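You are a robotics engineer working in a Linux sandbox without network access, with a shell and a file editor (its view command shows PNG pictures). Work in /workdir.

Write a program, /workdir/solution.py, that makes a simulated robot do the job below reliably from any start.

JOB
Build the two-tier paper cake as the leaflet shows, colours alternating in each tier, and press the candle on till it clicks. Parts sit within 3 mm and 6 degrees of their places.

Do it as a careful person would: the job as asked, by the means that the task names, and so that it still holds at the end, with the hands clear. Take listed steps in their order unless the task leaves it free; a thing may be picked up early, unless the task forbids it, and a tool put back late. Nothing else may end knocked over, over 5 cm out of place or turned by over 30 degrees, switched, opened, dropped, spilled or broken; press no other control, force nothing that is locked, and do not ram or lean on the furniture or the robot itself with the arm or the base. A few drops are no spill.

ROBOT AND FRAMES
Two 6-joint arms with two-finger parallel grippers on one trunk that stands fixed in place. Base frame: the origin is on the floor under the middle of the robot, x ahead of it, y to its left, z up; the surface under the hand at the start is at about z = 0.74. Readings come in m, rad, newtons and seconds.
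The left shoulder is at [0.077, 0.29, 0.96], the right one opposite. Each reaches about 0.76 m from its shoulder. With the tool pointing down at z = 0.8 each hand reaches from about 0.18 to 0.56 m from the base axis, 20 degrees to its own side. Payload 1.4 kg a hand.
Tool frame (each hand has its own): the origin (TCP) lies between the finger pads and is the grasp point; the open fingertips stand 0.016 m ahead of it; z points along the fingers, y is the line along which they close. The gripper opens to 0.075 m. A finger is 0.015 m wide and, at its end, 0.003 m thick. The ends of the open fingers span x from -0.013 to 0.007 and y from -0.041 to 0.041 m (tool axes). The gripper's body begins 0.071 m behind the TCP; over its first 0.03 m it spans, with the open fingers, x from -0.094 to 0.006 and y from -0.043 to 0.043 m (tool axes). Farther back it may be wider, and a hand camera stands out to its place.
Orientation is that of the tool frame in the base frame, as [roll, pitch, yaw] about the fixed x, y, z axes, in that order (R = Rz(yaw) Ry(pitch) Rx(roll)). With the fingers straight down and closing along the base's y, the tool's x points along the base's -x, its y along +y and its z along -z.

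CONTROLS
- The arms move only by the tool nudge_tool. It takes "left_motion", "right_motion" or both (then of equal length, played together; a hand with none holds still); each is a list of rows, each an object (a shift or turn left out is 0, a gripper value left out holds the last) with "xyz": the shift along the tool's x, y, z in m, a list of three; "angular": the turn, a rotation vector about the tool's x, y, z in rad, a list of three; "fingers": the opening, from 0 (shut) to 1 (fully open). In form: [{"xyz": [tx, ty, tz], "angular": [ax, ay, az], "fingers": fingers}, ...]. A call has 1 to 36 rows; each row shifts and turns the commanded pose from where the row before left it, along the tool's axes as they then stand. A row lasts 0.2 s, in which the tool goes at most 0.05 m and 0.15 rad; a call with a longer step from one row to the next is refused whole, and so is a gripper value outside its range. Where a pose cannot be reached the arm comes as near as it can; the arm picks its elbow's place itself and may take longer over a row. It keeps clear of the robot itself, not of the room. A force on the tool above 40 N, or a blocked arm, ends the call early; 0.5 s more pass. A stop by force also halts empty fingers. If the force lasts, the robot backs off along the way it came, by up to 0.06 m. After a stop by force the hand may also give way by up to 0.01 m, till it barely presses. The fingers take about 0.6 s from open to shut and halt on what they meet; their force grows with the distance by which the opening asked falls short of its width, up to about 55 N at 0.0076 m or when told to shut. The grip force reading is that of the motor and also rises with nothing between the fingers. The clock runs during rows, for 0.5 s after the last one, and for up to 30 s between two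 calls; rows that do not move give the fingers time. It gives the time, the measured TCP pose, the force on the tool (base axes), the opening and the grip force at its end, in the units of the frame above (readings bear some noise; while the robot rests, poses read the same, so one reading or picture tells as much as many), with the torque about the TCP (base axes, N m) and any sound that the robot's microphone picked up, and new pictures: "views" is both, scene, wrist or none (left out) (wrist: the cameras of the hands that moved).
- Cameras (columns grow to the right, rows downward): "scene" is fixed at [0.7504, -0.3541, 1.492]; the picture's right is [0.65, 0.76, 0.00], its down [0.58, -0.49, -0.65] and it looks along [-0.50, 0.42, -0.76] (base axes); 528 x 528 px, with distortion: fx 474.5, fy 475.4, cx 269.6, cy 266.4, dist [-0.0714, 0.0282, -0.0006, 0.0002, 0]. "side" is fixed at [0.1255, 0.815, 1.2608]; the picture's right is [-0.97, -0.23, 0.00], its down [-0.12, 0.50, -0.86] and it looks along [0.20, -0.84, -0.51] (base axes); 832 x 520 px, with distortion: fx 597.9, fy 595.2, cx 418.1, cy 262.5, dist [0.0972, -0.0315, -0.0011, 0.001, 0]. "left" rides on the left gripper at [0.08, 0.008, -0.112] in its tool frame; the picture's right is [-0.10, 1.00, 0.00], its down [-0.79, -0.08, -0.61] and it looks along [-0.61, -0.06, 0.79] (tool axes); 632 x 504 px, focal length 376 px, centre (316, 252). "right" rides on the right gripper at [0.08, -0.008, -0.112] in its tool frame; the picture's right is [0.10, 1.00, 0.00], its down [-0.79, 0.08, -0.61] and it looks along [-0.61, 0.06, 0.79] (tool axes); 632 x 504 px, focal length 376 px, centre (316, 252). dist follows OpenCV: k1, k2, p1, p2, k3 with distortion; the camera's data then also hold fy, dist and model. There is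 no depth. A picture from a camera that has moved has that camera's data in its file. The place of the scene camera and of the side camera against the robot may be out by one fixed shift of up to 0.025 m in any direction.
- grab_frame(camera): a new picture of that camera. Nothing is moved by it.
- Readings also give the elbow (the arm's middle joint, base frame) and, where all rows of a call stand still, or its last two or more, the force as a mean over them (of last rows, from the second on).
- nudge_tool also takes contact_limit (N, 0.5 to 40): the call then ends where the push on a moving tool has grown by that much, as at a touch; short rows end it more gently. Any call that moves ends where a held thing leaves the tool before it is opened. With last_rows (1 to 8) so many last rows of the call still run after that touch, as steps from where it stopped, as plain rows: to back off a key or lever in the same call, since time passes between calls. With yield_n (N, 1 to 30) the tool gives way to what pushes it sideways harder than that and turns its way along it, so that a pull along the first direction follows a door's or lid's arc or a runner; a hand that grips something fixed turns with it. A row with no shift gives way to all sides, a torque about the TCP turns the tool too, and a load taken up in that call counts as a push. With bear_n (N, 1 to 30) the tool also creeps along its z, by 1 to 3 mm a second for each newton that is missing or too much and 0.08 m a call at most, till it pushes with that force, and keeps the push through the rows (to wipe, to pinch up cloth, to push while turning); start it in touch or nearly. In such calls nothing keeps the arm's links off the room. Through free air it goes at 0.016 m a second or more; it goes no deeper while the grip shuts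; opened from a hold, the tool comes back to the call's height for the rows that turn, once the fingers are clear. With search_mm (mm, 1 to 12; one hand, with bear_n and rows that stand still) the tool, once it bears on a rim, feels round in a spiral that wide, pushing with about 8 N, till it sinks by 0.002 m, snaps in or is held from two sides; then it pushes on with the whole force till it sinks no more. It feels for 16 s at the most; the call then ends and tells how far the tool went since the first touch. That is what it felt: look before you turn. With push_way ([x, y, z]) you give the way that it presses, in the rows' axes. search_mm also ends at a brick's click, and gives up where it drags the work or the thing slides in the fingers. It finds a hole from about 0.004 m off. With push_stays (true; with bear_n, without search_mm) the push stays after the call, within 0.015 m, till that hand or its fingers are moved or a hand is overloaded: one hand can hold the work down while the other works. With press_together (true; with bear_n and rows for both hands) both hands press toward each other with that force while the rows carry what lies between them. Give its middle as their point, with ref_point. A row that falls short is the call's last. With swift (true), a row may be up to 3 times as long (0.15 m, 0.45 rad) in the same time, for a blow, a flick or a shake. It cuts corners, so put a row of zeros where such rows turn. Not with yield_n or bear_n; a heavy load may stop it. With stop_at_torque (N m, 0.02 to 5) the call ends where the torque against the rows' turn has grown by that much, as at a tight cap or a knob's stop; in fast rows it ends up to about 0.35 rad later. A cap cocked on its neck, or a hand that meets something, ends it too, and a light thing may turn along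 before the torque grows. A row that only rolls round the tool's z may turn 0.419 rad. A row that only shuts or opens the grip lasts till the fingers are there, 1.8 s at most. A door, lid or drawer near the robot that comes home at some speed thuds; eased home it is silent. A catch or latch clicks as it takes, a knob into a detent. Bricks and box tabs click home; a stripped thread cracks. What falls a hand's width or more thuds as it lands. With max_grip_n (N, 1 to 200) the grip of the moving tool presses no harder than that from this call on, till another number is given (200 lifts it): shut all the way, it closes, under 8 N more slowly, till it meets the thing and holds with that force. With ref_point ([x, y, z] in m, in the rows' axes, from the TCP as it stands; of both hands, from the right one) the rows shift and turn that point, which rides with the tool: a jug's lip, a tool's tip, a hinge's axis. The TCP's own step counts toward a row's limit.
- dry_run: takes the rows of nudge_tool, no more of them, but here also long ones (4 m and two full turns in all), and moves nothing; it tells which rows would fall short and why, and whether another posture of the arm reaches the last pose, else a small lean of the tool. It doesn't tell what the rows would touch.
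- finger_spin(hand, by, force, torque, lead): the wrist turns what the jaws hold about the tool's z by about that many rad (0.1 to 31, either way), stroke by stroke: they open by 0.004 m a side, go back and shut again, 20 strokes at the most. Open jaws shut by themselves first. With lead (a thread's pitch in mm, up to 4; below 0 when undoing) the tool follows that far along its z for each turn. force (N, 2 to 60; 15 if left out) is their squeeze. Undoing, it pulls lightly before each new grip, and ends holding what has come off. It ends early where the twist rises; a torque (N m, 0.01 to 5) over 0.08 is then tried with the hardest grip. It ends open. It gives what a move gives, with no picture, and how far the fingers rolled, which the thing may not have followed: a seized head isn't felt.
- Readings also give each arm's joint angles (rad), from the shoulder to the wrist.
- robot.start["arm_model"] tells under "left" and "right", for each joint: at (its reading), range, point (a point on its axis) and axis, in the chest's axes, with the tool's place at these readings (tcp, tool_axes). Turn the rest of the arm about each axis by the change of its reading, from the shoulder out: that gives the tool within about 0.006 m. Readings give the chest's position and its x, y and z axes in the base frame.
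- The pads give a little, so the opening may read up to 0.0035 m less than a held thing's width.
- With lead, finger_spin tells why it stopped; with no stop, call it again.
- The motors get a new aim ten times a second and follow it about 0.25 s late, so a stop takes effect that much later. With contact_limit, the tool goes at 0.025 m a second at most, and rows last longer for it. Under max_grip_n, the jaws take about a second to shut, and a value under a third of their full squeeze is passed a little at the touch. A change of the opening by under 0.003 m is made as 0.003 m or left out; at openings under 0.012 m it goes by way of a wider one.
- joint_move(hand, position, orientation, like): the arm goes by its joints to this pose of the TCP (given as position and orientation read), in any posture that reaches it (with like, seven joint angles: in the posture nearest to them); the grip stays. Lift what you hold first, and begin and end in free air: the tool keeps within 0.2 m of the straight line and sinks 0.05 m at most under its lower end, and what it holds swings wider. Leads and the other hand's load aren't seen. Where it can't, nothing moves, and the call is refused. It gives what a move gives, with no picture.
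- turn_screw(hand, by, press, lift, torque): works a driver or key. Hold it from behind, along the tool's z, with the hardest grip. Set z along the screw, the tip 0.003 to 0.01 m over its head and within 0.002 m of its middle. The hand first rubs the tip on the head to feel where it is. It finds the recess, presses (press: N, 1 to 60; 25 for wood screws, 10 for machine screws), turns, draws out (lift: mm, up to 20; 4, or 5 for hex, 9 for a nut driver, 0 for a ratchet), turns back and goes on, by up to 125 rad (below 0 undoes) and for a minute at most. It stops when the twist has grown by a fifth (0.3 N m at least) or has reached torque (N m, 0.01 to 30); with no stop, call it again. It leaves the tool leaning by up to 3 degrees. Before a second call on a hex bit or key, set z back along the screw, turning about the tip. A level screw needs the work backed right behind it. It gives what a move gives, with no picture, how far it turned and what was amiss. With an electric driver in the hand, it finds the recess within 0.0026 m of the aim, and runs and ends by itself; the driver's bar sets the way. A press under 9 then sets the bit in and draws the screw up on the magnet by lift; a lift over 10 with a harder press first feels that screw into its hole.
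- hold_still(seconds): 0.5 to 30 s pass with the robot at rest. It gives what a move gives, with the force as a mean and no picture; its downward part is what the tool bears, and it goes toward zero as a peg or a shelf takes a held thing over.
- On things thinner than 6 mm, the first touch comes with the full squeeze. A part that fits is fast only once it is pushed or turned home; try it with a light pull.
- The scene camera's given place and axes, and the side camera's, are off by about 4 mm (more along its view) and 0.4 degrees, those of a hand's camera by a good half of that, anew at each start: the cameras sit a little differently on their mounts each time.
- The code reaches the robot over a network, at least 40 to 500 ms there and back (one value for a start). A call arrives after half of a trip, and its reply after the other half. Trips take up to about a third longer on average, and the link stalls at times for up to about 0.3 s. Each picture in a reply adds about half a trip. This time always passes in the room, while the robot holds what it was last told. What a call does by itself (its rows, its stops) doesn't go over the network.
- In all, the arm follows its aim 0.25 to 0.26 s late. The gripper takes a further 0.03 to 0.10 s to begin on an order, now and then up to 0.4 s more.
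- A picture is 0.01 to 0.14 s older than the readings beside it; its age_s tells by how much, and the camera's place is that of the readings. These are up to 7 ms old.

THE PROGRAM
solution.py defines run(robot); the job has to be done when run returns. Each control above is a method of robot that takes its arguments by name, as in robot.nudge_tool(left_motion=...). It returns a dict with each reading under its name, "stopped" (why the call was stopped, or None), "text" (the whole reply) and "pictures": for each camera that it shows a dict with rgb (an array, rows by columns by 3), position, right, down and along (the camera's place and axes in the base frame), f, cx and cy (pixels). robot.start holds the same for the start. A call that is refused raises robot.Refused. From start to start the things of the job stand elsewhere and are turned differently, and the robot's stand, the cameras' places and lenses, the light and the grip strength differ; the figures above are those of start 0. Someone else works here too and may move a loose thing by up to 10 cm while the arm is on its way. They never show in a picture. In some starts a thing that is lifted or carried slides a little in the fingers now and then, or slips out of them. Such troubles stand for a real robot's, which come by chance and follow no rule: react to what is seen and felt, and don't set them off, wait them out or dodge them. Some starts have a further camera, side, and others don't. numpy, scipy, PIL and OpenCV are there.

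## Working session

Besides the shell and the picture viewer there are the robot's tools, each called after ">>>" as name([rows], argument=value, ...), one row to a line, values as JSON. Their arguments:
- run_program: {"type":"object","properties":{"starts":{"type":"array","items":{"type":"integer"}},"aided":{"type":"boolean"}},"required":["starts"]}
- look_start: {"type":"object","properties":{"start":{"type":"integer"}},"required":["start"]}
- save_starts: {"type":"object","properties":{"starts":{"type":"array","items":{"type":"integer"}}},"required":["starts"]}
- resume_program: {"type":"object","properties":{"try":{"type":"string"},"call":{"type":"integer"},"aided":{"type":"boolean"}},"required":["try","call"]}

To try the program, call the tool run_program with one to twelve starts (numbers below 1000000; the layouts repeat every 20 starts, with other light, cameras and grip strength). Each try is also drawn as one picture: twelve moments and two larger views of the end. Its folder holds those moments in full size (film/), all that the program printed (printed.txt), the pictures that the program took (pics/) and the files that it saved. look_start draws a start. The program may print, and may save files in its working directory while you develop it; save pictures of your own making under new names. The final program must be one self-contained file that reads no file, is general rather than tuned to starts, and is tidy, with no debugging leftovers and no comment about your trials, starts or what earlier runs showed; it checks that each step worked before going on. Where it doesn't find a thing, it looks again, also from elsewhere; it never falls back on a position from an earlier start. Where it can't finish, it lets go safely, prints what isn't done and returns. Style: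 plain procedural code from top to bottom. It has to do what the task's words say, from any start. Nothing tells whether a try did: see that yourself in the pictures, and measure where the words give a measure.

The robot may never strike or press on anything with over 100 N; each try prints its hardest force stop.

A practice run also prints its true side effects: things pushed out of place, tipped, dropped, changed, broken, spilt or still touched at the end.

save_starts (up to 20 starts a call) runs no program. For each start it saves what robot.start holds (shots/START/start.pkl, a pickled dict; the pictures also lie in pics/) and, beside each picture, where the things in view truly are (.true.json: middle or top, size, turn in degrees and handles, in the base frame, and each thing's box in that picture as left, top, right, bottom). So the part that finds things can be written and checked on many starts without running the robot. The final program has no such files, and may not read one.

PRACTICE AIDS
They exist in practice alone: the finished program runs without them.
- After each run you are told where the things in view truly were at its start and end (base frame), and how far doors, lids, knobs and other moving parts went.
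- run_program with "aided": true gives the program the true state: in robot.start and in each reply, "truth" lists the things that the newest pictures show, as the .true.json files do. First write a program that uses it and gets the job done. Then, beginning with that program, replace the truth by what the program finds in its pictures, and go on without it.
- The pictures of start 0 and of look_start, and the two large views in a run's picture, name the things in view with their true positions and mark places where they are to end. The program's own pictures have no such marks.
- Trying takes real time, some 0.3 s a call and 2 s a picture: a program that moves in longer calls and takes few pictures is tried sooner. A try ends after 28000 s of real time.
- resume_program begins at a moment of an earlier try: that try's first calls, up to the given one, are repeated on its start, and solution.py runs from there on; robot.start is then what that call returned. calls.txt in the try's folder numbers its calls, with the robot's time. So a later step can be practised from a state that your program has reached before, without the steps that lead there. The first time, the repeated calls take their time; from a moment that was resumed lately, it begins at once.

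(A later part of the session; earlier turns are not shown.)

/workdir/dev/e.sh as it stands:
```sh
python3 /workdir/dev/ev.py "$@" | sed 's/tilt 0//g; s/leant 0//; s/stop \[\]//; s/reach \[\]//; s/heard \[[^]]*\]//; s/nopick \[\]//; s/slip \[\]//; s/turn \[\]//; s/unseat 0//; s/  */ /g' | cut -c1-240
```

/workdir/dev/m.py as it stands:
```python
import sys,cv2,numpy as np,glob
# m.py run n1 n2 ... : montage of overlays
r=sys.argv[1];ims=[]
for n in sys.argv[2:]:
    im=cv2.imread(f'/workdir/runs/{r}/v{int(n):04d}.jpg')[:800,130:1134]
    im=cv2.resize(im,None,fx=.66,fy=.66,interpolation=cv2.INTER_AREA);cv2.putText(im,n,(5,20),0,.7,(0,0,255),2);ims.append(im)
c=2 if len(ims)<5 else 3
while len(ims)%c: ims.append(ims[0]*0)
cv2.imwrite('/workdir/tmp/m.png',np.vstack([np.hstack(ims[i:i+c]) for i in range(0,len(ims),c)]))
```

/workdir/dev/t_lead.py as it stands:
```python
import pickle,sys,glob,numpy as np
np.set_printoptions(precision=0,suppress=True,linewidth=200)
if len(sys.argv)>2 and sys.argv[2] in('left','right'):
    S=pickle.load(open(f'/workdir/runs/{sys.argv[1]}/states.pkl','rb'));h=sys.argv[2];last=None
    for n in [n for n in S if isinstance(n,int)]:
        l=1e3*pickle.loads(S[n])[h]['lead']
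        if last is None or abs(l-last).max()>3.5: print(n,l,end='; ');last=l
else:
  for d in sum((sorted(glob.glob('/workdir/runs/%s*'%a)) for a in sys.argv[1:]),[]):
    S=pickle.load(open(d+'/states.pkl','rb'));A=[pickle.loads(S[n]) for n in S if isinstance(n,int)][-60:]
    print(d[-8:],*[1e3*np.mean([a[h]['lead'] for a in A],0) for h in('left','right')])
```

>>> run_program(starts=[203,220,221,222,224,225,226,227,228,231,233,239], aided=true)

```text
start 203: the program ran to its end; ended at 919 s after 518 calls; force stops 0; side effects: none; picture: runs/032_start203/film.png
truly, at the start (base frame, m): gold cake drum middle [0.384, 0.112, 0.804], turned -88.0 degrees; large pink cake wedge middle [0.258, 0.276, 0.772], turned 2.0 degrees; large brown cake wedge middle [0.258, 0.356, 0.772], turned -178.0 degrees; large pink cake wedge middle [0.353, 0.359, 0.772], turned 2.0 degrees; large brown cake wedge middle [0.252, 0.436, 0.772], turned 2.0 degrees; large pink cake wedge middle [0.353, 0.439, 0.772], turned -178.0 degrees; large brown cake wedge middle [0.359, 0.28, 0.772], turned -178.0 degrees; large pink cake wedge middle [0.454, 0.283, 0.772], turned 2.0 degrees; large brown cake wedge middle [0.454, 0.363, 0.772], turned -178.0 degrees; small tier board middle [0.443, -0.186, 0.778], turned -88.0 degrees; small yellow cake wedge middle [0.268, -0.065, 0.768], turned 11.0 degrees; small white cake wedge middle [0.27, -0.144, 0.768], turned -5.0 degrees; small yellow cake wedge middle [0.337, -0.061, 0.768], turned -9.0 degrees; small white cake wedge middle [0.274, -0.224, 0.768], turned 8.0 degrees; small yellow cake wedge middle [0.344, -0.222, 0.768], turned 14.0 degrees; small white cake wedge middle [0.34, -0.141, 0.768], turned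 -2.0 degrees
truly, at the end (base frame, m): gold cake drum middle [0.384, 0.112, 0.804], turned -88.0 degrees; large pink cake wedge middle [0.381, 0.161, 0.784], turned 93.0 degrees; large brown cake wedge middle [0.351, 0.076, 0.784], turned -132.0 degrees; large pink cake wedge middle [0.433, 0.115, 0.784], turned 3.0 degrees; large brown cake wedge middle [0.416, 0.149, 0.784], turned 48.0 degrees; large pink cake wedge middle [0.334, 0.11, 0.784], turned -177.0 degrees; large brown cake wedge middle [0.42, 0.078, 0.784], turned -42.0 degrees; large pink cake wedge middle [0.386, 0.062, 0.784], turned -87.0 degrees; large brown cake wedge middle [0.346, 0.146, 0.784], turned 138.0 degrees; small tier board middle [0.384, 0.112, 0.823], turned -44.0 degrees; small yellow cake wedge middle [0.356, 0.127, 0.824], turned 151.0 degrees; small white cake wedge middle [0.41, 0.096, 0.824], turned -29.0 degrees; small yellow cake wedge middle [0.411, 0.128, 0.824], turned 32.0 degrees; small white cake wedge middle [0.358, 0.096, 0.824], turned -149.0 degrees; small yellow cake wedge middle [0.384, 0.08, 0.824], turned -89.0 degrees; small white cake wedge middle [0.382, 0.143, 0.824], turned 92.0 degrees
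The cake is built and the candle is on.
calls 518 cpu 102

start 220: the program ran to its end; ended at 1198 s after 632 calls; force stops 0; side effects: none; picture: runs/032_start220/film.png
truly, at the start (base frame, m): gold cake drum middle [0.27, 0.071, 0.804], turned 4.0 degrees; large pink cake wedge middle [0.211, 0.233, 0.772], turned 1.0 degrees; large brown cake wedge middle [0.212, 0.313, 0.772], turned -179.0 degrees; large pink cake wedge middle [0.307, 0.315, 0.772], turned 1.0 degrees; large brown cake wedge middle [0.207, 0.393, 0.772], turned 1.0 degrees; large pink cake wedge middle [0.309, 0.396, 0.772], turned -179.0 degrees; large brown cake wedge middle [0.312, 0.236, 0.772], turned -179.0 degrees; large pink cake wedge middle [0.407, 0.238, 0.772], turned 1.0 degrees; large brown cake wedge middle [0.408, 0.318, 0.772], turned -179.0 degrees; small tier board middle [0.389, -0.231, 0.778], turned -89.0 degrees; small yellow cake wedge middle [0.215, -0.107, 0.768], turned 10.0 degrees; small white cake wedge middle [0.217, -0.186, 0.768], turned -6.0 degrees; small yellow cake wedge middle [0.285, -0.105, 0.768], turned -10.0 degrees; small white cake wedge middle [0.219, -0.267, 0.768], turned 7.0 degrees; small yellow cake wedge middle [0.289, -0.266, 0.768], turned 13.0 degrees; small white cake wedge middle [0.287, -0.185, 0.768], turned -3.0 degrees
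truly, at the end (base frame, m): gold cake drum middle [0.271, 0.07, 0.804], turned 4.0 degrees; large pink cake wedge middle [0.27, 0.119, 0.784], turned 91.0 degrees; large brown cake wedge middle [0.236, 0.104, 0.784], turned 137.0 degrees; large pink cake wedge middle [0.271, 0.021, 0.784], turned -89.0 degrees; large brown cake wedge middle [0.305, 0.105, 0.784], turned 46.0 degrees; large pink cake wedge middle [0.221, 0.069, 0.784], turned -179.0 degrees; large brown cake wedge middle [0.236, 0.036, 0.784], turned -134.0 degrees; large pink cake wedge middle [0.32, 0.071, 0.784], turned 1.0 degrees; large brown cake wedge middle [0.307, 0.036, 0.784], turned -44.0 degrees; small tier board middle [0.271, 0.07, 0.823], turned -149.0 degrees; small yellow cake wedge middle [0.298, 0.086, 0.824], turned 30.0 degrees; small white cake wedge middle [0.245, 0.054, 0.824], turned -149.0 degrees; small yellow cake wedge middle [0.272, 0.039, 0.824], turned -89.0 degrees; small white cake wedge middle [0.299, 0.056, 0.824], turned -30.0 degrees; small yellow cake wedge middle [0.243, 0.084, 0.824], turned 151.0 degrees; small white cake wedge middle [0.271, 0.101, 0.824], turned 92.0 degrees
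The cake is built and the candle is on.
calls 632 cpu 118

start 221: the program ran to its end; ended at 1275 s after 632 calls; force stops 0; side effects: none; picture: runs/032_start221/film.png
truly, at the start (base frame, m): gold cake drum middle [0.437, 0.167, 0.804], turned -114.0 degrees; large pink cake wedge middle [0.33, 0.342, 0.772], turned -2.0 degrees; large brown cake wedge middle [0.335, 0.422, 0.772], turned 178.0 degrees; large pink cake wedge middle [0.43, 0.419, 0.772], turned -2.0 degrees; large brown cake wedge middle [0.335, 0.502, 0.772], turned -2.0 degrees; large pink cake wedge middle [0.436, 0.499, 0.772], turned 178.0 degrees; large brown cake wedge middle [0.431, 0.339, 0.772], turned 178.0 degrees; large pink cake wedge middle [0.526, 0.336, 0.772], turned -2.0 degrees; large brown cake wedge middle [0.531, 0.416, 0.772], turned 178.0 degrees; small tier board middle [0.502, -0.157, 0.778], turned -49.0 degrees; small yellow cake wedge middle [0.317, 0.002, 0.768], turned 7.0 degrees; small white cake wedge middle [0.314, -0.078, 0.768], turned -9.0 degrees; small yellow cake wedge middle [0.387, 0.0, 0.768], turned -13.0 degrees; small white cake wedge middle [0.312, -0.158, 0.768], turned 4.0 degrees; small yellow cake wedge middle [0.382, -0.161, 0.768], turned 10.0 degrees; small white cake wedge middle [0.37, -0.308, 0.763], turned 79.0 degrees
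truly, at the end (base frame, m): gold cake drum middle [0.437, 0.168, 0.804], turned -114.0 degrees; large pink cake wedge middle [0.436, 0.119, 0.784], turned -91.0 degrees; large brown cake wedge middle [0.403, 0.202, 0.784], turned 135.0 degrees; large pink cake wedge middle [0.486, 0.167, 0.784], turned 0.0 degrees; large brown cake wedge middle [0.472, 0.203, 0.784], turned 44.0 degrees; large pink cake wedge middle [0.387, 0.168, 0.784], turned 179.0 degrees; large brown cake wedge middle [0.472, 0.132, 0.784], turned -46.0 degrees; large pink cake wedge middle [0.437, 0.217, 0.784], turned 89.0 degrees; large brown cake wedge middle [0.401, 0.132, 0.784], turned -136.0 degrees; small tier board middle [0.438, 0.168, 0.823], turned -23.0 degrees; small yellow cake wedge middle [0.41, 0.185, 0.824], turned 149.0 degrees; small white cake wedge middle [0.438, 0.2, 0.824], turned 88.0 degrees; small yellow cake wedge middle [0.437, 0.137, 0.824], turned -91.0 degrees; small white cake wedge middle [0.464, 0.153, 0.824], turned -31.0 degrees; small yellow cake wedge middle [0.465, 0.184, 0.824], turned 28.0 degrees; small white cake wedge middle [0.41, 0.154, 0.824], turned -151.0 degrees
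The cake is built and the candle is on.
calls 632 cpu 126

start 222: the program ran to its end; ended at 791 s after 384 calls; force stops 0; side effects: none; picture: runs/032_start222/film.png
truly, at the start (base frame, m): gold cake drum middle [0.493, 0.075, 0.804], turned -92.0 degrees; large pink cake wedge middle [0.379, 0.247, 0.772], turned -2.0 degrees; large brown cake wedge middle [0.385, 0.327, 0.772], turned 178.0 degrees; large pink cake wedge middle [0.479, 0.324, 0.772], turned -2.0 degrees; large brown cake wedge middle [0.384, 0.407, 0.772], turned -2.0 degrees; large pink cake wedge middle [0.485, 0.404, 0.772], turned 178.0 degrees; large brown cake wedge middle [0.48, 0.244, 0.772], turned 178.0 degrees; large pink cake wedge middle [0.575, 0.24, 0.772], turned -2.0 degrees; large brown cake wedge middle [0.581, 0.32, 0.772], turned 178.0 degrees; small tier board middle [0.557, -0.247, 0.778], turned -78.0 degrees; small yellow cake wedge middle [0.364, -0.093, 0.768], turned 7.0 degrees; small white cake wedge middle [0.362, -0.172, 0.768], turned -9.0 degrees; small yellow cake wedge middle [0.434, -0.095, 0.768], turned -13.0 degrees; small white cake wedge middle [0.359, -0.253, 0.768], turned 4.0 degrees; small yellow cake wedge middle [0.429, -0.256, 0.768], turned 10.0 degrees; small white cake wedge middle [0.432, -0.175, 0.768], turned -6.0 degrees
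truly, at the end (base frame, m): gold cake drum middle [0.483, 0.074, 0.804], turned -92.0 degrees; large pink cake wedge middle [0.485, 0.123, 0.784], turned 87.0 degrees; large brown cake wedge middle [0.385, 0.327, 0.772], turned 178.0 degrees; large pink cake wedge middle [0.434, 0.077, 0.784], turned 178.0 degrees; large brown cake wedge middle [0.384, 0.407, 0.772], turned -2.0 degrees; large pink cake wedge middle [0.48, 0.024, 0.784], turned -93.0 degrees; large brown cake wedge middle [0.48, 0.244, 0.772], turned 178.0 degrees; large pink cake wedge middle [0.527, 0.082, 0.8], turned -17.0 degrees; large brown cake wedge middle [0.581, 0.32, 0.772], turned 178.0 degrees; small tier board middle [0.557, -0.248, 0.778], turned -78.0 degrees; small yellow cake wedge middle [0.364, -0.093, 0.768], turned 7.0 degrees; small white cake wedge middle [0.362, -0.172, 0.768], turned -9.0 degrees; small yellow cake wedge middle [0.434, -0.095, 0.768], turned -13.0 degrees; small white cake wedge middle [0.359, -0.253, 0.768], turned 4.0 degrees; small yellow cake wedge middle [0.429, -0.256, 0.768], turned 10.0 degrees; small white cake wedge middle [0.432, -0.175, 0.768], turned -6.0 degrees
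Not done, as the pink part was not found. Not on the cake: pink, brown, brown, brown, brown, board, yellow, yellow, yellow, white, white, white, candle.
calls 384 cpu 134

start 224: the program ran to its end; ended at 1055 s after 589 calls; force stops 0; side effects: none; picture: runs/032_start224/film.png
truly, at the start (base frame, m): gold cake drum middle [0.338, 0.089, 0.804], turned -94.0 degrees; large pink cake wedge middle [0.23, 0.264, 0.772], turned -4.0 degrees; large brown cake wedge middle [0.238, 0.344, 0.772], turned 176.0 degrees; large pink cake wedge middle [0.333, 0.338, 0.772], turned -4.0 degrees; large brown cake wedge middle [0.24, 0.424, 0.772], turned -4.0 degrees; large pink cake wedge middle [0.341, 0.418, 0.772], turned 176.0 degrees; large brown cake wedge middle [0.331, 0.258, 0.772], turned 176.0 degrees; large pink cake wedge middle [0.425, 0.252, 0.772], turned -4.0 degrees; large brown cake wedge middle [0.434, 0.331, 0.772], turned 176.0 degrees; small tier board middle [0.387, -0.228, 0.778], turned -74.0 degrees; small yellow cake wedge middle [0.205, -0.075, 0.768], turned 5.0 degrees; small white cake wedge middle [0.199, -0.154, 0.768], turned -11.0 degrees; small yellow cake wedge middle [0.275, -0.079, 0.768], turned -15.0 degrees; small white cake wedge middle [0.194, -0.235, 0.768], turned 2.0 degrees; small yellow cake wedge middle [0.264, -0.239, 0.768], turned 8.0 degrees; small white cake wedge middle [0.269, -0.159, 0.768], turned -8.0 degrees
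truly, at the end (base frame, m): gold cake drum middle [0.338, 0.089, 0.804], turned -94.0 degrees; large pink cake wedge middle [0.341, 0.138, 0.784], turned 87.0 degrees; large brown cake wedge middle [0.306, 0.126, 0.784], turned 132.0 degrees; large pink cake wedge middle [0.334, 0.04, 0.784], turned -94.0 degrees; large brown cake wedge middle [0.375, 0.122, 0.784], turned 41.0 degrees; large pink cake wedge middle [0.289, 0.093, 0.784], turned 177.0 degrees; large brown cake wedge middle [0.371, 0.051, 0.784], turned -49.0 degrees; large pink cake wedge middle [0.388, 0.086, 0.784], turned -4.0 degrees; large brown cake wedge middle [0.3, 0.056, 0.784], turned -138.0 degrees; small tier board middle [0.339, 0.089, 0.823], turned 75.0 degrees; small yellow cake wedge middle [0.336, 0.057, 0.824], turned -93.0 degrees; small white cake wedge middle [0.311, 0.075, 0.824], turned -154.0 degrees; small yellow cake wedge middle [0.367, 0.104, 0.824], turned 26.0 degrees; small white cake wedge middle [0.365, 0.072, 0.824], turned -33.0 degrees; small yellow cake wedge middle [0.312, 0.106, 0.824], turned 146.0 degrees; small white cake wedge middle [0.341, 0.12, 0.824], turned 87.0 degrees
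The cake is built and the candle is on.
calls 589 cpu 121

start 225: the program ran to its end; ended at 1067 s after 598 calls; force stops 0; side effects: none; picture: runs/032_start225/film.png
truly, at the start (base frame, m): gold cake drum middle [0.383, 0.175, 0.804], turned -17.0 degrees; large pink cake wedge middle [0.298, 0.342, 0.772], turned 2.0 degrees; large brown cake wedge middle [0.298, 0.422, 0.772], turned -178.0 degrees; large pink cake wedge middle [0.393, 0.426, 0.772], turned 2.0 degrees; large brown cake wedge middle [0.291, 0.502, 0.772], turned 2.0 degrees; large pink cake wedge middle [0.393, 0.506, 0.772], turned -178.0 degrees; large brown cake wedge middle [0.399, 0.346, 0.772], turned -178.0 degrees; large pink cake wedge middle [0.494, 0.35, 0.772], turned 2.0 degrees; large brown cake wedge middle [0.494, 0.43, 0.772], turned -178.0 degrees; small tier board middle [0.5, -0.133, 0.778], turned -11.0 degrees; small yellow cake wedge middle [0.309, 0.002, 0.768], turned 11.0 degrees; small white cake wedge middle [0.312, -0.077, 0.768], turned -5.0 degrees; small yellow cake wedge middle [0.379, 0.006, 0.768], turned -9.0 degrees; small white cake wedge middle [0.315, -0.158, 0.768], turned 8.0 degrees; small yellow cake wedge middle [0.385, -0.155, 0.768], turned 14.0 degrees; small white cake wedge middle [0.382, -0.075, 0.768], turned -2.0 degrees
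truly, at the end (base frame, m): gold cake drum middle [0.384, 0.175, 0.804], turned -17.0 degrees; large pink cake wedge middle [0.433, 0.178, 0.784], turned 2.0 degrees; large brown cake wedge middle [0.42, 0.143, 0.784], turned -43.0 degrees; large pink cake wedge middle [0.385, 0.126, 0.784], turned -88.0 degrees; large brown cake wedge middle [0.416, 0.212, 0.784], turned 47.0 degrees; large pink cake wedge middle [0.333, 0.174, 0.784], turned -178.0 degrees; large brown cake wedge middle [0.35, 0.139, 0.784], turned -133.0 degrees; large pink cake wedge middle [0.381, 0.224, 0.784], turned 92.0 degrees; large brown cake wedge middle [0.347, 0.209, 0.784], turned 137.0 degrees; small tier board middle [0.383, 0.176, 0.823], turned 16.0 degrees; small yellow cake wedge middle [0.385, 0.145, 0.824], turned -89.0 degrees; small white cake wedge middle [0.358, 0.159, 0.824], turned -148.0 degrees; small yellow cake wedge middle [0.41, 0.193, 0.824], turned 31.0 degrees; small white cake wedge middle [0.411, 0.162, 0.824], turned -29.0 degrees; small yellow cake wedge middle [0.356, 0.19, 0.824], turned 151.0 degrees; small white cake wedge middle [0.382, 0.207, 0.824], turned 91.0 degrees
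the brown part slipped out of the fingers
the brown part slipped out of the fingers
The cake is built and the candle is on.
calls 598 cpu 133

start 226: the program ran to its end; ended at 1114 s after 595 calls; force stops 0; side effects: none; picture: runs/032_start226/film.png
truly, at the start (base frame, m): gold cake drum middle [0.441, 0.109, 0.804], turned -107.0 degrees; large pink cake wedge middle [0.373, 0.281, 0.772], turned -1.0 degrees; large brown cake wedge middle [0.377, 0.361, 0.772], turned 179.0 degrees; large pink cake wedge middle [0.472, 0.36, 0.772], turned -1.0 degrees; large brown cake wedge middle [0.375, 0.441, 0.772], turned -1.0 degrees; large pink cake wedge middle [0.476, 0.44, 0.772], turned 179.0 degrees; large brown cake wedge middle [0.475, 0.28, 0.772], turned 179.0 degrees; large pink cake wedge middle [0.569, 0.279, 0.772], turned -1.0 degrees; large brown cake wedge middle [0.573, 0.359, 0.772], turned 179.0 degrees; small tier board middle [0.536, -0.188, 0.778], turned -91.0 degrees; small yellow cake wedge middle [0.367, -0.059, 0.768], turned 8.0 degrees; small white cake wedge middle [0.366, -0.138, 0.768], turned -8.0 degrees; small yellow cake wedge middle [0.437, -0.059, 0.768], turned -12.0 degrees; small white cake wedge middle [0.365, -0.219, 0.768], turned 5.0 degrees; small yellow cake wedge middle [0.435, -0.254, 0.768], turned -80.0 degrees; small white cake wedge middle [0.436, -0.139, 0.768], turned -5.0 degrees
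truly, at the end (base frame, m): gold cake drum middle [0.441, 0.109, 0.804], turned -107.0 degrees; large pink cake wedge middle [0.441, 0.058, 0.784], turned -91.0 degrees; large brown cake wedge middle [0.476, 0.073, 0.784], turned -46.0 degrees; large pink cake wedge middle [0.491, 0.109, 0.784], turned -1.0 degrees; large brown cake wedge middle [0.476, 0.144, 0.784], turned 44.0 degrees; large pink cake wedge middle [0.441, 0.159, 0.784], turned 89.0 degrees; large brown cake wedge middle [0.406, 0.144, 0.784], turned 134.0 degrees; large pink cake wedge middle [0.391, 0.11, 0.784], turned 179.0 degrees; large brown cake wedge middle [0.405, 0.074, 0.784], turned -136.0 degrees; small tier board middle [0.442, 0.109, 0.823], turned -61.0 degrees; small yellow cake wedge middle [0.414, 0.125, 0.824], turned 150.0 degrees; small white cake wedge middle [0.442, 0.141, 0.824], turned 90.0 degrees; small yellow cake wedge middle [0.469, 0.124, 0.824], turned 30.0 degrees; small white cake wedge middle [0.414, 0.093, 0.824], turned -151.0 degrees; small yellow cake wedge middle [0.442, 0.077, 0.824], turned -91.0 degrees; small white cake wedge middle [0.469, 0.093, 0.824], turned -30.0 degrees
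The cake is built and the candle is on.
calls 595 cpu 105

start 227: the program ran to its end; ended at 1165 s after 561 calls; force stops 0; side effects: none; picture: runs/032_start227/film.png
truly, at the start (base frame, m): gold cake drum middle [0.44, 0.098, 0.804], turned 179.0 degrees; large pink cake wedge middle [0.323, 0.292, 0.772], turned 0.0 degrees; large brown cake wedge middle [0.327, 0.372, 0.772], turned 180.0 degrees; large pink cake wedge middle [0.421, 0.371, 0.772], turned 0.0 degrees; large brown cake wedge middle [0.324, 0.452, 0.772], turned 0.0 degrees; large pink cake wedge middle [0.425, 0.451, 0.772], turned 180.0 degrees; large brown cake wedge middle [0.424, 0.291, 0.772], turned 180.0 degrees; large pink cake wedge middle [0.519, 0.291, 0.772], turned 0.0 degrees; large brown cake wedge middle [0.522, 0.371, 0.772], turned 180.0 degrees; small tier board middle [0.487, -0.177, 0.778], turned -90.0 degrees; small yellow cake wedge middle [0.317, -0.048, 0.768], turned 9.0 degrees; small white cake wedge middle [0.317, -0.128, 0.768], turned -7.0 degrees; small yellow cake wedge middle [0.387, -0.048, 0.768], turned -11.0 degrees; small white cake wedge middle [0.316, -0.208, 0.768], turned 6.0 degrees; small yellow cake wedge middle [0.386, -0.209, 0.768], turned 12.0 degrees; small white cake wedge middle [0.387, -0.128, 0.768], turned -4.0 degrees
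truly, at the end (base frame, m): gold cake drum middle [0.44, 0.098, 0.804], turned 179.0 degrees; large pink cake wedge middle [0.44, 0.049, 0.784], turned -91.0 degrees; large brown cake wedge middle [0.474, 0.063, 0.784], turned -46.0 degrees; large pink cake wedge middle [0.49, 0.097, 0.784], turned 0.0 degrees; large brown cake wedge middle [0.476, 0.132, 0.784], turned 45.0 degrees; large pink cake wedge middle [0.39, 0.098, 0.784], turned 180.0 degrees; large brown cake wedge middle [0.405, 0.134, 0.784], turned 135.0 degrees; large pink cake wedge middle [0.441, 0.147, 0.784], turned 90.0 degrees; large brown cake wedge middle [0.405, 0.063, 0.784], turned -135.0 degrees; small tier board middle [0.44, 0.098, 0.823], turned -64.0 degrees; small yellow cake wedge middle [0.44, 0.067, 0.824], turned -91.0 degrees; small white cake wedge middle [0.44, 0.13, 0.824], turned 88.0 degrees; small yellow cake wedge middle [0.468, 0.114, 0.824], turned 29.0 degrees; small white cake wedge middle [0.413, 0.082, 0.824], turned -149.0 degrees; small yellow cake wedge middle [0.413, 0.114, 0.824], turned 149.0 degrees; small white cake wedge middle [0.467, 0.083, 0.824], turned -31.0 degrees
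The cake is built and the candle is on.
calls 561 cpu 100

start 228: the program ran to its end; ended at 933 s after 536 calls; force stops 0; side effects: none; picture: runs/032_start228/film.png
truly, at the start (base frame, m): gold cake drum middle [0.31, 0.136, 0.804], turned -173.0 degrees; large pink cake wedge middle [0.226, 0.301, 0.772], turned -1.0 degrees; large brown cake wedge middle [0.231, 0.381, 0.772], turned 179.0 degrees; large pink cake wedge middle [0.326, 0.379, 0.772], turned -1.0 degrees; large brown cake wedge middle [0.23, 0.461, 0.772], turned -1.0 degrees; large pink cake wedge middle [0.331, 0.459, 0.772], turned 179.0 degrees; large brown cake wedge middle [0.327, 0.299, 0.772], turned 179.0 degrees; large pink cake wedge middle [0.422, 0.297, 0.772], turned -1.0 degrees; large brown cake wedge middle [0.427, 0.377, 0.772], turned 179.0 degrees; small tier board middle [0.408, -0.174, 0.778], turned -85.0 degrees; small yellow cake wedge middle [0.215, -0.039, 0.768], turned 8.0 degrees; small white cake wedge middle [0.214, -0.118, 0.768], turned -8.0 degrees; small yellow cake wedge middle [0.286, -0.04, 0.768], turned -12.0 degrees; small white cake wedge middle [0.212, -0.199, 0.768], turned 5.0 degrees; small yellow cake wedge middle [0.295, -0.222, 0.768], turned 47.0 degrees; small white cake wedge middle [0.284, -0.12, 0.768], turned -5.0 degrees
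truly, at the end (base frame, m): gold cake drum middle [0.31, 0.136, 0.804], turned -173.0 degrees; large pink cake wedge middle [0.311, 0.186, 0.784], turned 88.0 degrees; large brown cake wedge middle [0.275, 0.173, 0.784], turned 134.0 degrees; large pink cake wedge middle [0.308, 0.087, 0.784], turned -91.0 degrees; large brown cake wedge middle [0.345, 0.171, 0.784], turned 43.0 degrees; large pink cake wedge middle [0.261, 0.138, 0.784], turned 179.0 degrees; large brown cake wedge middle [0.343, 0.1, 0.784], turned -46.0 degrees; large pink cake wedge middle [0.359, 0.135, 0.784], turned -1.0 degrees; large brown cake wedge middle [0.273, 0.102, 0.784], turned -136.0 degrees; small tier board middle [0.31, 0.137, 0.823], turned -40.0 degrees; small yellow cake wedge middle [0.283, 0.153, 0.824], turned 148.0 degrees; small white cake wedge middle [0.336, 0.121, 0.824], turned -31.0 degrees; small yellow cake wedge middle [0.337, 0.152, 0.824], turned 28.0 degrees; small white cake wedge middle [0.283, 0.122, 0.824], turned -152.0 degrees; small yellow cake wedge middle [0.309, 0.105, 0.824], turned -92.0 degrees; small white cake wedge middle [0.31, 0.168, 0.824], turned 88.0 degrees
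The cake is built and the candle is on.
calls 536 cpu 114

start 231: the program ran to its end; ended at 1096 s after 601 calls; force stops 0; side effects: none; picture: runs/032_start231/film.png
truly, at the start (base frame, m): gold cake drum middle [0.326, 0.06, 0.804], turned -88.0 degrees; large pink cake wedge middle [0.2, 0.223, 0.772], turned 2.0 degrees; large brown cake wedge middle [0.2, 0.303, 0.772], turned -178.0 degrees; large pink cake wedge middle [0.294, 0.307, 0.772], turned 2.0 degrees; large brown cake wedge middle [0.193, 0.382, 0.772], turned 2.0 degrees; large pink cake wedge middle [0.294, 0.387, 0.772], turned -178.0 degrees; large brown cake wedge middle [0.301, 0.227, 0.772], turned -178.0 degrees; large pink cake wedge middle [0.396, 0.231, 0.772], turned 2.0 degrees; large brown cake wedge middle [0.396, 0.311, 0.772], turned -178.0 degrees; small tier board middle [0.387, -0.238, 0.778], turned -88.0 degrees; small yellow cake wedge middle [0.211, -0.118, 0.768], turned 11.0 degrees; small white cake wedge middle [0.214, -0.197, 0.768], turned -5.0 degrees; small yellow cake wedge middle [0.281, -0.114, 0.768], turned -9.0 degrees; small white cake wedge middle [0.217, -0.277, 0.768], turned 8.0 degrees; small yellow cake wedge middle [0.287, -0.275, 0.768], turned 14.0 degrees; small white cake wedge middle [0.284, -0.194, 0.768], turned -2.0 degrees
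truly, at the end (base frame, m): gold cake drum middle [0.326, 0.06, 0.804], turned -88.0 degrees; large pink cake wedge middle [0.324, 0.109, 0.784], turned 91.0 degrees; large brown cake wedge middle [0.362, 0.025, 0.784], turned -43.0 degrees; large pink cake wedge middle [0.375, 0.062, 0.784], turned 2.0 degrees; large brown cake wedge middle [0.36, 0.096, 0.784], turned 47.0 degrees; large pink cake wedge middle [0.276, 0.059, 0.784], turned -178.0 degrees; large brown cake wedge middle [0.29, 0.094, 0.784], turned 137.0 degrees; large pink cake wedge middle [0.328, 0.009, 0.784], turned -88.0 degrees; large brown cake wedge middle [0.292, 0.023, 0.784], turned -133.0 degrees; small tier board middle [0.326, 0.059, 0.823], turned -147.0 degrees; small yellow cake wedge middle [0.326, 0.027, 0.824], turned -90.0 degrees; small white cake wedge middle [0.3, 0.044, 0.824], turned -149.0 degrees; small yellow cake wedge middle [0.354, 0.075, 0.824], turned 30.0 degrees; small white cake wedge middle [0.353, 0.044, 0.824], turned -30.0 degrees; small yellow cake wedge middle [0.298, 0.074, 0.824], turned 151.0 degrees; small white cake wedge middle [0.326, 0.09, 0.824], turned 91.0 degrees
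The cake is built and the candle is on.
calls 601 cpu 130

start 233: the program ran to its end; ended at 1636 s after 770 calls; force stops 0; side effects: none; picture: runs/032_start233/film.png
truly, at the start (base frame, m): gold cake drum middle [0.55, 0.11, 0.804], turned -90.0 degrees; large pink cake wedge middle [0.43, 0.278, 0.772], turned 0.0 degrees; large brown cake wedge middle [0.434, 0.358, 0.772], turned -180.0 degrees; large pink cake wedge middle [0.528, 0.358, 0.772], turned 0.0 degrees; large brown cake wedge middle [0.43, 0.438, 0.772], turned 0.0 degrees; large pink cake wedge middle [0.532, 0.438, 0.772], turned -180.0 degrees; large brown cake wedge middle [0.532, 0.278, 0.772], turned -180.0 degrees; large pink cake wedge middle [0.626, 0.278, 0.772], turned 0.0 degrees; large brown cake wedge middle [0.63, 0.358, 0.772], turned 180.0 degrees; small tier board middle [0.622, -0.194, 0.778], turned 171.0 degrees; small yellow cake wedge middle [0.427, -0.062, 0.768], turned 9.0 degrees; small white cake wedge middle [0.427, -0.142, 0.768], turned -7.0 degrees; small yellow cake wedge middle [0.497, -0.061, 0.768], turned -11.0 degrees; small white cake wedge middle [0.427, -0.222, 0.768], turned 6.0 degrees; small yellow cake wedge middle [0.495, -0.178, 0.768], turned -148.0 degrees; small white cake wedge middle [0.657, -0.073, 0.768], turned 1.0 degrees
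truly, at the end (base frame, m): gold cake drum middle [0.55, 0.11, 0.804], turned -90.0 degrees; large pink cake wedge middle [0.549, 0.16, 0.784], turned 90.0 degrees; large brown cake wedge middle [0.585, 0.146, 0.784], turned 45.0 degrees; large pink cake wedge middle [0.501, 0.11, 0.784], turned 180.0 degrees; large brown cake wedge middle [0.585, 0.075, 0.784], turned -45.0 degrees; large pink cake wedge middle [0.55, 0.061, 0.784], turned -90.0 degrees; large brown cake wedge middle [0.514, 0.145, 0.784], turned 135.0 degrees; large pink cake wedge middle [0.599, 0.11, 0.784], turned 0.0 degrees; large brown cake wedge middle [0.514, 0.075, 0.784], turned -135.0 degrees; small tier board middle [0.55, 0.11, 0.823], turned -165.0 degrees; small yellow cake wedge middle [0.524, 0.126, 0.824], turned 146.0 degrees; small white cake wedge middle [0.577, 0.093, 0.824], turned -33.0 degrees; small yellow cake wedge middle [0.579, 0.124, 0.824], turned 26.0 degrees; small white cake wedge middle [0.523, 0.095, 0.824], turned -154.0 degrees; small yellow cake wedge middle [0.549, 0.078, 0.824], turned -94.0 degrees; small white cake wedge middle [0.551, 0.141, 0.824], turned 86.0 degrees
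the pink part slipped out of the fingers
The cake is built and the candle is on.
calls 770 cpu 178

start 239: the program ran to its end; ended at 1329 s after 742 calls; force stops 0; side effects: none; picture: runs/032_start239/film.png
truly, at the start (base frame, m): gold cake drum middle [0.512, 0.069, 0.804], turned 102.0 degrees; large pink cake wedge middle [0.436, 0.242, 0.772], turned -2.0 degrees; large brown cake wedge middle [0.442, 0.322, 0.772], turned 178.0 degrees; large pink cake wedge middle [0.537, 0.318, 0.772], turned -2.0 degrees; large brown cake wedge middle [0.442, 0.402, 0.772], turned -2.0 degrees; large pink cake wedge middle [0.543, 0.398, 0.772], turned 178.0 degrees; large brown cake wedge middle [0.537, 0.238, 0.772], turned 178.0 degrees; large pink cake wedge middle [0.632, 0.235, 0.772], turned -2.0 degrees; large brown cake wedge middle [0.638, 0.315, 0.772], turned 178.0 degrees; small tier board middle [0.587, -0.232, 0.778], turned -92.0 degrees; small yellow cake wedge middle [0.42, -0.098, 0.768], turned 7.0 degrees; small white cake wedge middle [0.418, -0.178, 0.768], turned -9.0 degrees; small yellow cake wedge middle [0.49, -0.1, 0.768], turned -13.0 degrees; small white cake wedge middle [0.415, -0.258, 0.768], turned 4.0 degrees; small yellow cake wedge middle [0.485, -0.261, 0.768], turned 10.0 degrees; small white cake wedge middle [0.488, -0.18, 0.768], turned -6.0 degrees
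truly, at the end (base frame, m): gold cake drum middle [0.513, 0.069, 0.804], turned 102.0 degrees; large pink cake wedge middle [0.519, 0.119, 0.784], turned 85.0 degrees; large brown cake wedge middle [0.551, 0.1, 0.784], turned 40.0 degrees; large pink cake wedge middle [0.464, 0.074, 0.784], turned 175.0 degrees; large brown cake wedge middle [0.545, 0.03, 0.784], turned -51.0 degrees; large pink cake wedge middle [0.508, 0.019, 0.784], turned -95.0 degrees; large brown cake wedge middle [0.481, 0.107, 0.784], turned 129.0 degrees; large pink cake wedge middle [0.564, 0.065, 0.784], turned -6.0 degrees; large brown cake wedge middle [0.475, 0.036, 0.784], turned -140.0 degrees; small tier board middle [0.514, 0.069, 0.823], turned -51.0 degrees; small yellow cake wedge middle [0.542, 0.081, 0.824], turned 23.0 degrees; small white cake wedge middle [0.517, 0.099, 0.824], turned 83.0 degrees; small yellow cake wedge middle [0.509, 0.038, 0.824], turned -97.0 degrees; small white cake wedge middle [0.485, 0.056, 0.824], turned -157.0 degrees; small yellow cake wedge middle [0.488, 0.088, 0.824], turned 143.0 degrees; small white cake wedge middle [0.539, 0.049, 0.824], turned -37.0 degrees
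The cake is built and the candle is on.
calls 742 cpu 118
```

```bash
cd /workdir && bash dev/e.sh 032; python3 dev/t_lead.py 032 | head -4; grep -n -v "look\|travel" runs/032_start222/trace.txt | cut -d: -f2- | awk '$1>=110 && $1<=215' | cut -c1-150
```

```text
032_start203 large 8/8 max 1.5mm 0.1deg small 6/6 max 1.8mm 1.0deg phase -1.9 | plans 16 relay 0 insp 5 trim 0 est 1.5/1.2 [] OK
032_start220 large 8/8 max 1.5mm 1.3deg small 6/6 max 1.2mm 1.8deg phase 1.1 | plans 16 relay 0 insp 5 trim 0 est 1.4/1.5 [] OK
032_start221 large 8/8 max 1.5mm 0.6deg small 6/6 max 1.6mm 1.0deg phase -0.6 | plans 19 relay 1 insp 6 trim 1 turn ['-2.5', '0.1'] nopick ['385', '394'] est 1.3/1.2 [] OK
start203 [ 1. -2. -3.  2. -1. -0.] [-1. -4.  1. -3. -1. -1.]
start220 [ 1. -0. -6.  4. -0. -1.] [-0. -0. -6.  3.  0. -1.]
start221 [-1. -2. -5.  1. -3. -1.] [-1. -0. -6. -2. -1. -1.]
start222 [-2. -3. -3. -1. -1.  0.] [ 0. -1. -4.  1.  0. -0.]
 113  218.2 settle False 7 [-0.1  0.3  1.9  0.  -0.  -0.1]
 114  220.6 glide z814 [-0.2 -0.1  1.3  0.  -0.  -0.1] F [-2.0, 0.9, 0.6] gap 18.9
 115  220.6 RISE pink -0.1 [-0.5  0.1 -0.2]
 117  225.2 glide z860 [-0.9  0.4  0.2 -0.   0.1 -0. ] F [-3.1, 0.5, -0.9] gap 31.9
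 118  225.2 SEATED 1:0.6/0.2 3:0.7/0.7 misfits []
 118  225.2 PLAN left pink#4 seat 270 lean 18 spin 300 cost 0.97 cpu 0.8
 121  233.3 glide z821 [ 0.7  1.4 -0.5  0.3  0.2  0.2] F [-0.5, 0.3, -0.6] gap 35.1
 122  233.3 settle True 0 [ 0.2  2.5 -0.5  0.4  0.2  0.4]
 123  235.5 glide z804 [-0.9 -1.3 -0.6 -0.   0.1 -0.1] F [-0.5, -0.6, 0.0] gap 35.1
 126  238.8 settle True 2 [ 0.9  0.  -0.6  0.2 -0.3 -0.2]
 129  244.1 glide z824 [-0.2 -0.2 -2.  -0.   0.2 -0. ] F [0.6, 0.1, -0.2] gap 18.9
 129  244.1 PICK True gap 18.9 10.5
 134  264.1 glide z861 [-0.3 -0.6 -0.1 -0.4  0.2 -0. ] F [1.8, -0.7, 0.1] gap 18.9
 135  264.1 settle True 0 [-0.2 -0.7 -0.1 -0.3  0.2 -0. ]
 136  267.0 glide z834 [-1.1 -1.1  0.6 -0.3  0.2 -0. ] F [1.3, 0.2, 0.1] gap 18.9
 137  269.4 glide z827 [-0.9 -0.9 -3.  -0.1  0.3 -0.1] F [1.0, 0.1, -1.2] gap 18.9
 145  279.8 settle False 7 [-0.4 -1.2 -0.1  0.1 -0.4 -0. ]
 146  282.1 glide z814 [-0.5 -0.7  1.1 -0.2 -0.1 -0.1] F [-0.4, 0.7, -0.9] gap 18.9
 147  282.1 RISE pink -0.1 [ 0.7 -0.4 -0.2]
 149  286.7 glide z860 [-0.4 -0.4 -0.2  0.1  0.2 -0.1] F [-0.6, 0.1, -0.4] gap 31.9
 150  286.7 SEATED 1:0.7/0.1 3:0.7/0.9 4:0.8/0.1 misfits []
 150  286.7 PLAN left pink#2 seat 0 lean -26 spin 345 cost 1.54 cpu 0.4
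 154  300.1 glide z822 [-0.8  0.2 -0.  -0.2 -0.   0. ] F [-2.0, 0.2, 0.3] gap 35.1
 155  300.1 settle True 0 [-0.9  1.5 -0.3 -0.1 -0.   0.2]
 156  302.3 glide z804 [ 0.5  0.1 -0.1  0.1 -0.   0. ] F [0.5, -0.5, 0.0] gap 35.1
 157  302.3 settle True 0 [ 0.6  0.7 -0.2  0.  -0.1  0.1]
 160  308.0 glide z824 [-0.5 -0.1  0.5  0.  -0.2  0. ] F [-0.9, 0.7, -1.4] gap 18.9
 160  308.0 PICK True gap 18.9 9.3
 163  314.4 glide z864 [-13.4   4.8  -5.2   0.3   0.9  -0.2] F [-3.6, 1.3, -1.0] gap 18.9
 171  325.9 settle False 7 [-15.1   5.8  -2.6   0.3   0.7  -0.1]
 172  328.1 glide z837 [-0.5  0.2  5.8 -0.4 -1.  -0.1] F [1.8, -1.0, 0.8] gap 18.9
 173  330.8 glide z830 [ 6.2 -0.8  5.  -0.6 -1.3  0.1] F [3.7, -0.4, 1.1] gap 18.9
 181  341.6 settle False 7 [ 4.2 -0.7  1.7 -0.2 -0.7  0. ]
 182  344.2 glide z816 [ 4.8 -0.9  6.7 -0.5 -1.3 -0. ] F [-2.1, 0.3, 0.3] gap 18.9
 183  344.2 RISE pink 5.8 [ 5.9 -3.1  4.7]
 184  347.6 glide z864 [-5.   1.7  3.7 -0.3 -1.2  0. ] F [1.8, -0.4, 0.1] gap 18.9
 188  352.8 settle True 3 [-0.2 -0.3  0.2 -0.3  0.4 -0.1]
 189  355.0 glide z833 [-1.3  1.1  0.4  0.1  0.2  0. ] F [-1.5, 0.5, -0.6] gap 18.9
 190  357.2 glide z826 [ 5.3  0.6  0.6 -0.1 -1.   0.3] F [-1.4, 0.8, -0.9] gap 18.9
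 195  363.3 settle True 4 [ 0.7  0.2  0.2  0.2 -0.1 -0. ]
 196  365.5 glide z813 [ 3.6 -1.2  1.5 -0.1 -0.8  0. ] F [-2.1, 0.9, 0.7] gap 18.9
 197  365.5 RISE pink 0.7 [3.1 0.1 0.1]
 204  376.3 settle False 7 [ 1.5 -0.5  1.3 -0.1 -0.4  0.4]
 206  380.5 glide z861 [ 2.1 -0.6 -0.1 -0.1 -0.2 -0. ] F [1.0, -1.1, 0.4] gap 31.7
 207  380.5 SEATED 1:1.4/0.8 2:1.7/0.7 3:1.1/1.9 4:6.9/4.2 misfits [2, 4]
 207  380.5 INSPECT
 215  402.2 SEATED 1:0.4/0.1 3:0.8/1.2 4:3.1/2.5 misfits [4]
 215  402.2 UNSEATEDTraceback (most recent call last):
  File "/workdir/dev/ev.py", line 20, in <module>
    print(d.split('/')[-1],judge(T[-1]) if T else '','| plans',tr.count('PLAN'),'relay',tr.count('seat None'),'insp',tr.count('INSPECT'),'trim',tr.count('TRIM'),'unseat',tr.count('UNSEATED'),'turn',re.findall(r'TURN(?:ED)? (\S+)',tr),'leant',tr.count('leant'),'nopick',re.findall(r'(\d+) +\S+ PICK False',tr),'slip',re.findall(r'(\d+) +\S+ !!.*left the tool',tr),'stop',re.findall(r'(\d+) +\S+ !! \S+ stopped.*(?:blocked|force)',tr),'reach',re.findall(r'(\d+) +\S+ !!.*out of reach',tr),'heard',re.findall(r'(\d+) +\S+ !!.*heard: ([^\']*)',tr),'est %.1f/%.1f'%tuple(np.array(re.findall(r':([\d.]+)/([\d.]+)',re.findall(r'SEATED.*',tr)[-1]),float).max(0)),re.findall(r'misfits(.*)',tr)[-1],open(d+'/printed.txt').read().split('\n')[-3].replace('The cake is built and the candle is on.','OK'))
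                                                                                                                                                                                                                                                                                                                                                                                                                                                                                                                                                                                      ~~~~~~~~~~~~~~~~~~~~~~~~~~~~~~~~~~~~~~~~~~~~~~~~~~~~~~~~~~~~~~~~~~~~~~~~~~~~~~~~~~~~^^^
    return umr_maximum(a, axis, None, out, keepdims, initial, where)
ValueError: zero-size array to reduction operation maximum which has no identity
```

```bash
cd /workdir && sed -i "s/re.findall(r'SEATED.\*',tr)\[-1\]/re.findall(r'SEATED .*',tr)[-1]/" dev/ev.py && bash dev/e.sh 032 | tail -9; awk '$1>=158 && $1<=222' runs/032_start222/trace.txt | grep "look\|travel" | cut -c1-150; python3 dev/m.py 032_start222 162 164 174 183 197 207
```

```text
032_start222 large 4/8 max 18.7mm 17.1deg tilt 41 small none | plans 4 relay 0 insp 1 trim 0 unseat 1 est 3.1/2.5 [4] Not done, as the pink part was not found. Not on the cake: pink, brown, brown, brown, brown, board, yellow, yellow, yellow
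032_start224 large 8/8 max 0.8mm 1.0deg small 6/6 max 1.3mm 0.7deg phase 0.7 | plans 16 relay 0 insp 6 trim 0 turn ['-2.9', '-0.5'] est 1.7/1.0 [] OK
032_start225 large 8/8 max 2.0mm 0.6deg small 6/6 max 1.9mm 2.0deg phase 0.4 | plans 19 relay 2 insp 6 trim 0 turn ['-3.3', '-0.8'] slip ['222', '244', '247'] est 1.2/2.2 [] OK
032_start226 large 8/8 max 1.5mm 0.7deg small 6/6 max 1.2mm 0.7deg phase 0.1 | plans 16 relay 0 insp 5 trim 1 est 1.5/0.9 [] OK
032_start227 large 8/8 max 0.8mm 0.7deg small 6/6 max 0.9mm 2.1deg phase 0.8 | plans 17 relay 0 insp 6 trim 0 turn ['-4.4', '-0.5'] nopick ['240'] est 1.6/1.8 [] OK
032_start228 large 8/8 max 1.5mm 0.7deg small 6/6 max 1.8mm 1.0deg phase 0.7 | plans 16 relay 0 insp 5 trim 0 est 1.3/1.2 [] OK
032_start231 large 8/8 max 1.6mm 0.8deg small 6/6 max 1.7mm 0.6deg phase -1.4 | plans 17 relay 1 insp 5 trim 0 est 1.2/1.2 [] OK
032_start233 large 8/8 max 1.2mm 0.2deg small 6/6 max 1.3mm 1.9deg phase -2.3 | plans 21 relay 4 insp 5 trim 3 slip ['128'] est 1.5/2.1 [] OK
032_start239 large 8/8 max 1.8mm 0.6deg small 6/6 max 1.5mm 0.1deg phase -1.7 | plans 16 relay 0 insp 6 trim 5 est 1.5/0.8 [] OK
 159  305.5 look left 0:0.80 8:0.73 held [ 83.  -17.7  25.3] [ -20.  -152.8    4.6]
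 161  311.9 travel left [569.  75. 876.] [-0.3 -0.   0.5  0.1 -0.1  0.2] q [0.42 1.08 0.63 1.02 1.62 0.1 ]
 162  311.9 look left 0:0.83 4:0.81 9:0.82 16:0.79 held [ 83.1 -17.8  25.3] [ -20.1 -152.7    5.1]
 164  314.4 look left 0:0.26? 4:0.80 9:0.20 16:0.70 held [ 82.1 -17.8  32.8] [ -20.7 -157.1    4.4]
 174  330.8 look left 0:0.65? 4:0.08? 16:0.81 held [ 82.2 -17.8  32.8] [ -20.7 -157.1    4.4]
 183  344.2 look left 0:0.43? 1:0.82 4:0.63 16:0.80 held [ 82.2 -17.8  32.8] [ -20.7 -157.1    4.4]
 185  347.6 look left 0:0.68 4:0.53 9:0.82 16:0.76 held [ 82.2 -17.8  32.8] [ -20.7 -157.1    4.4]
 191  357.2 look left 0:0.60 1:0.84 4:0.61 16:0.78 held [ 82.2 -18.2  24.3] [ -20.7 -153.3    5.1]
 197  365.5 look left 0:0.16? 1:0.06 4:0.64 16:0.77 held [ 82.2 -18.2  24.3] [ -20.7 -153.3    5.1]
 207  380.5 look left 0:0.32? 2:0.15? 4:0.57 9:0.79 16:0.75 
 208  384.6 travel left [453.  64. 903.] [-0.6  0.4 -2.2  0.2  0.4  0.1] q [0.5  0.98 0.69 1.45 1.64 0.61]
 209  384.6 look left 0:0.77 1:0.71 2:0.21? 3:0.82 4:0.66 5:0.79 8:0.81 9:0.84 12:0.77 16:0.72 
 210  389.6 travel left [414. 121. 886.] [-2.3 -0.3 -3.8  0.2  0.7  0.2] q [ 0.45  0.39  1.76  0.66  1.48 -0.22]
 211  389.6 look left 0:0.76 1:0.75 2:0.21? 3:0.78 4:0.60 5:0.86 10:0.72 11:0.75 12:0.75 13:0.80 14:0.81 15:0.74 16:0.76 
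 212  395.4 travel left [416.  30. 886.] [ 0.5 -0.6  1.4 -0.2 -0.2 -0.3] q [0.69 0.68 1.26 1.08 1.95 1.16]
 213  395.4 look left 0:0.71 1:0.78 2:0.23? 3:0.81 4:0.65 5:0.78 8:0.59 12:0.75 16:0.75 
 214  402.2 travel left [458. 104. 903.] [ 0.1 -1.   0.9 -0.1 -0.1 -0.3] q [ 0.49  0.86  0.89  1.36  1.52 -0.61]
 215  402.2 look left 0:0.80 1:0.74 2:0.16? 3:0.82 4:0.74 10:0.77 16:0.75 
 216  407.2 travel left [456.  87. 950.] [-0.4 -1.1  0.9  0.1 -0.4  0.1] q [0.49 0.8  0.8  1.38 1.63 0.22]
 217  407.2 look left 0:0.63 1:0.76 3:0.85 4:0.76 5:0.83 9:0.80 10:0.77 12:0.77 13:0.77 16:0.75 
 218  413.1 travel left [349.  92. 957.] [ 1.  -0.4  0.8 -0.3 -0.3  0.1] q [0.59 0.45 1.35 1.28 1.6  0.25]
 219  413.1 look left 0:0.69 1:0.79 3:0.82 4:0.72 5:0.79 8:0.81 10:0.72 11:0.76 12:0.81 13:0.77 14:0.82 15:0.78 
 220  419.0 travel left [311. 263. 965.] [ 0.2 -0.   1.2 -0.   0.  -0. ] q [0.14 0.25 1.64 1.41 1.57 0.07]
 221  419.0 look left 0:0.81 1:0.83 3:0.83 4:0.82 5:0.83 6:0.80 7:0.76 9:0.79 12:0.76 16:0.71 
 222  424.2 travel left [408. 264. 957.] [-0.3 -0.7  1.4 -0.  -0.2 -0.2] q [0.11 0.43 1.38 1.28 1.58 0.06]
```

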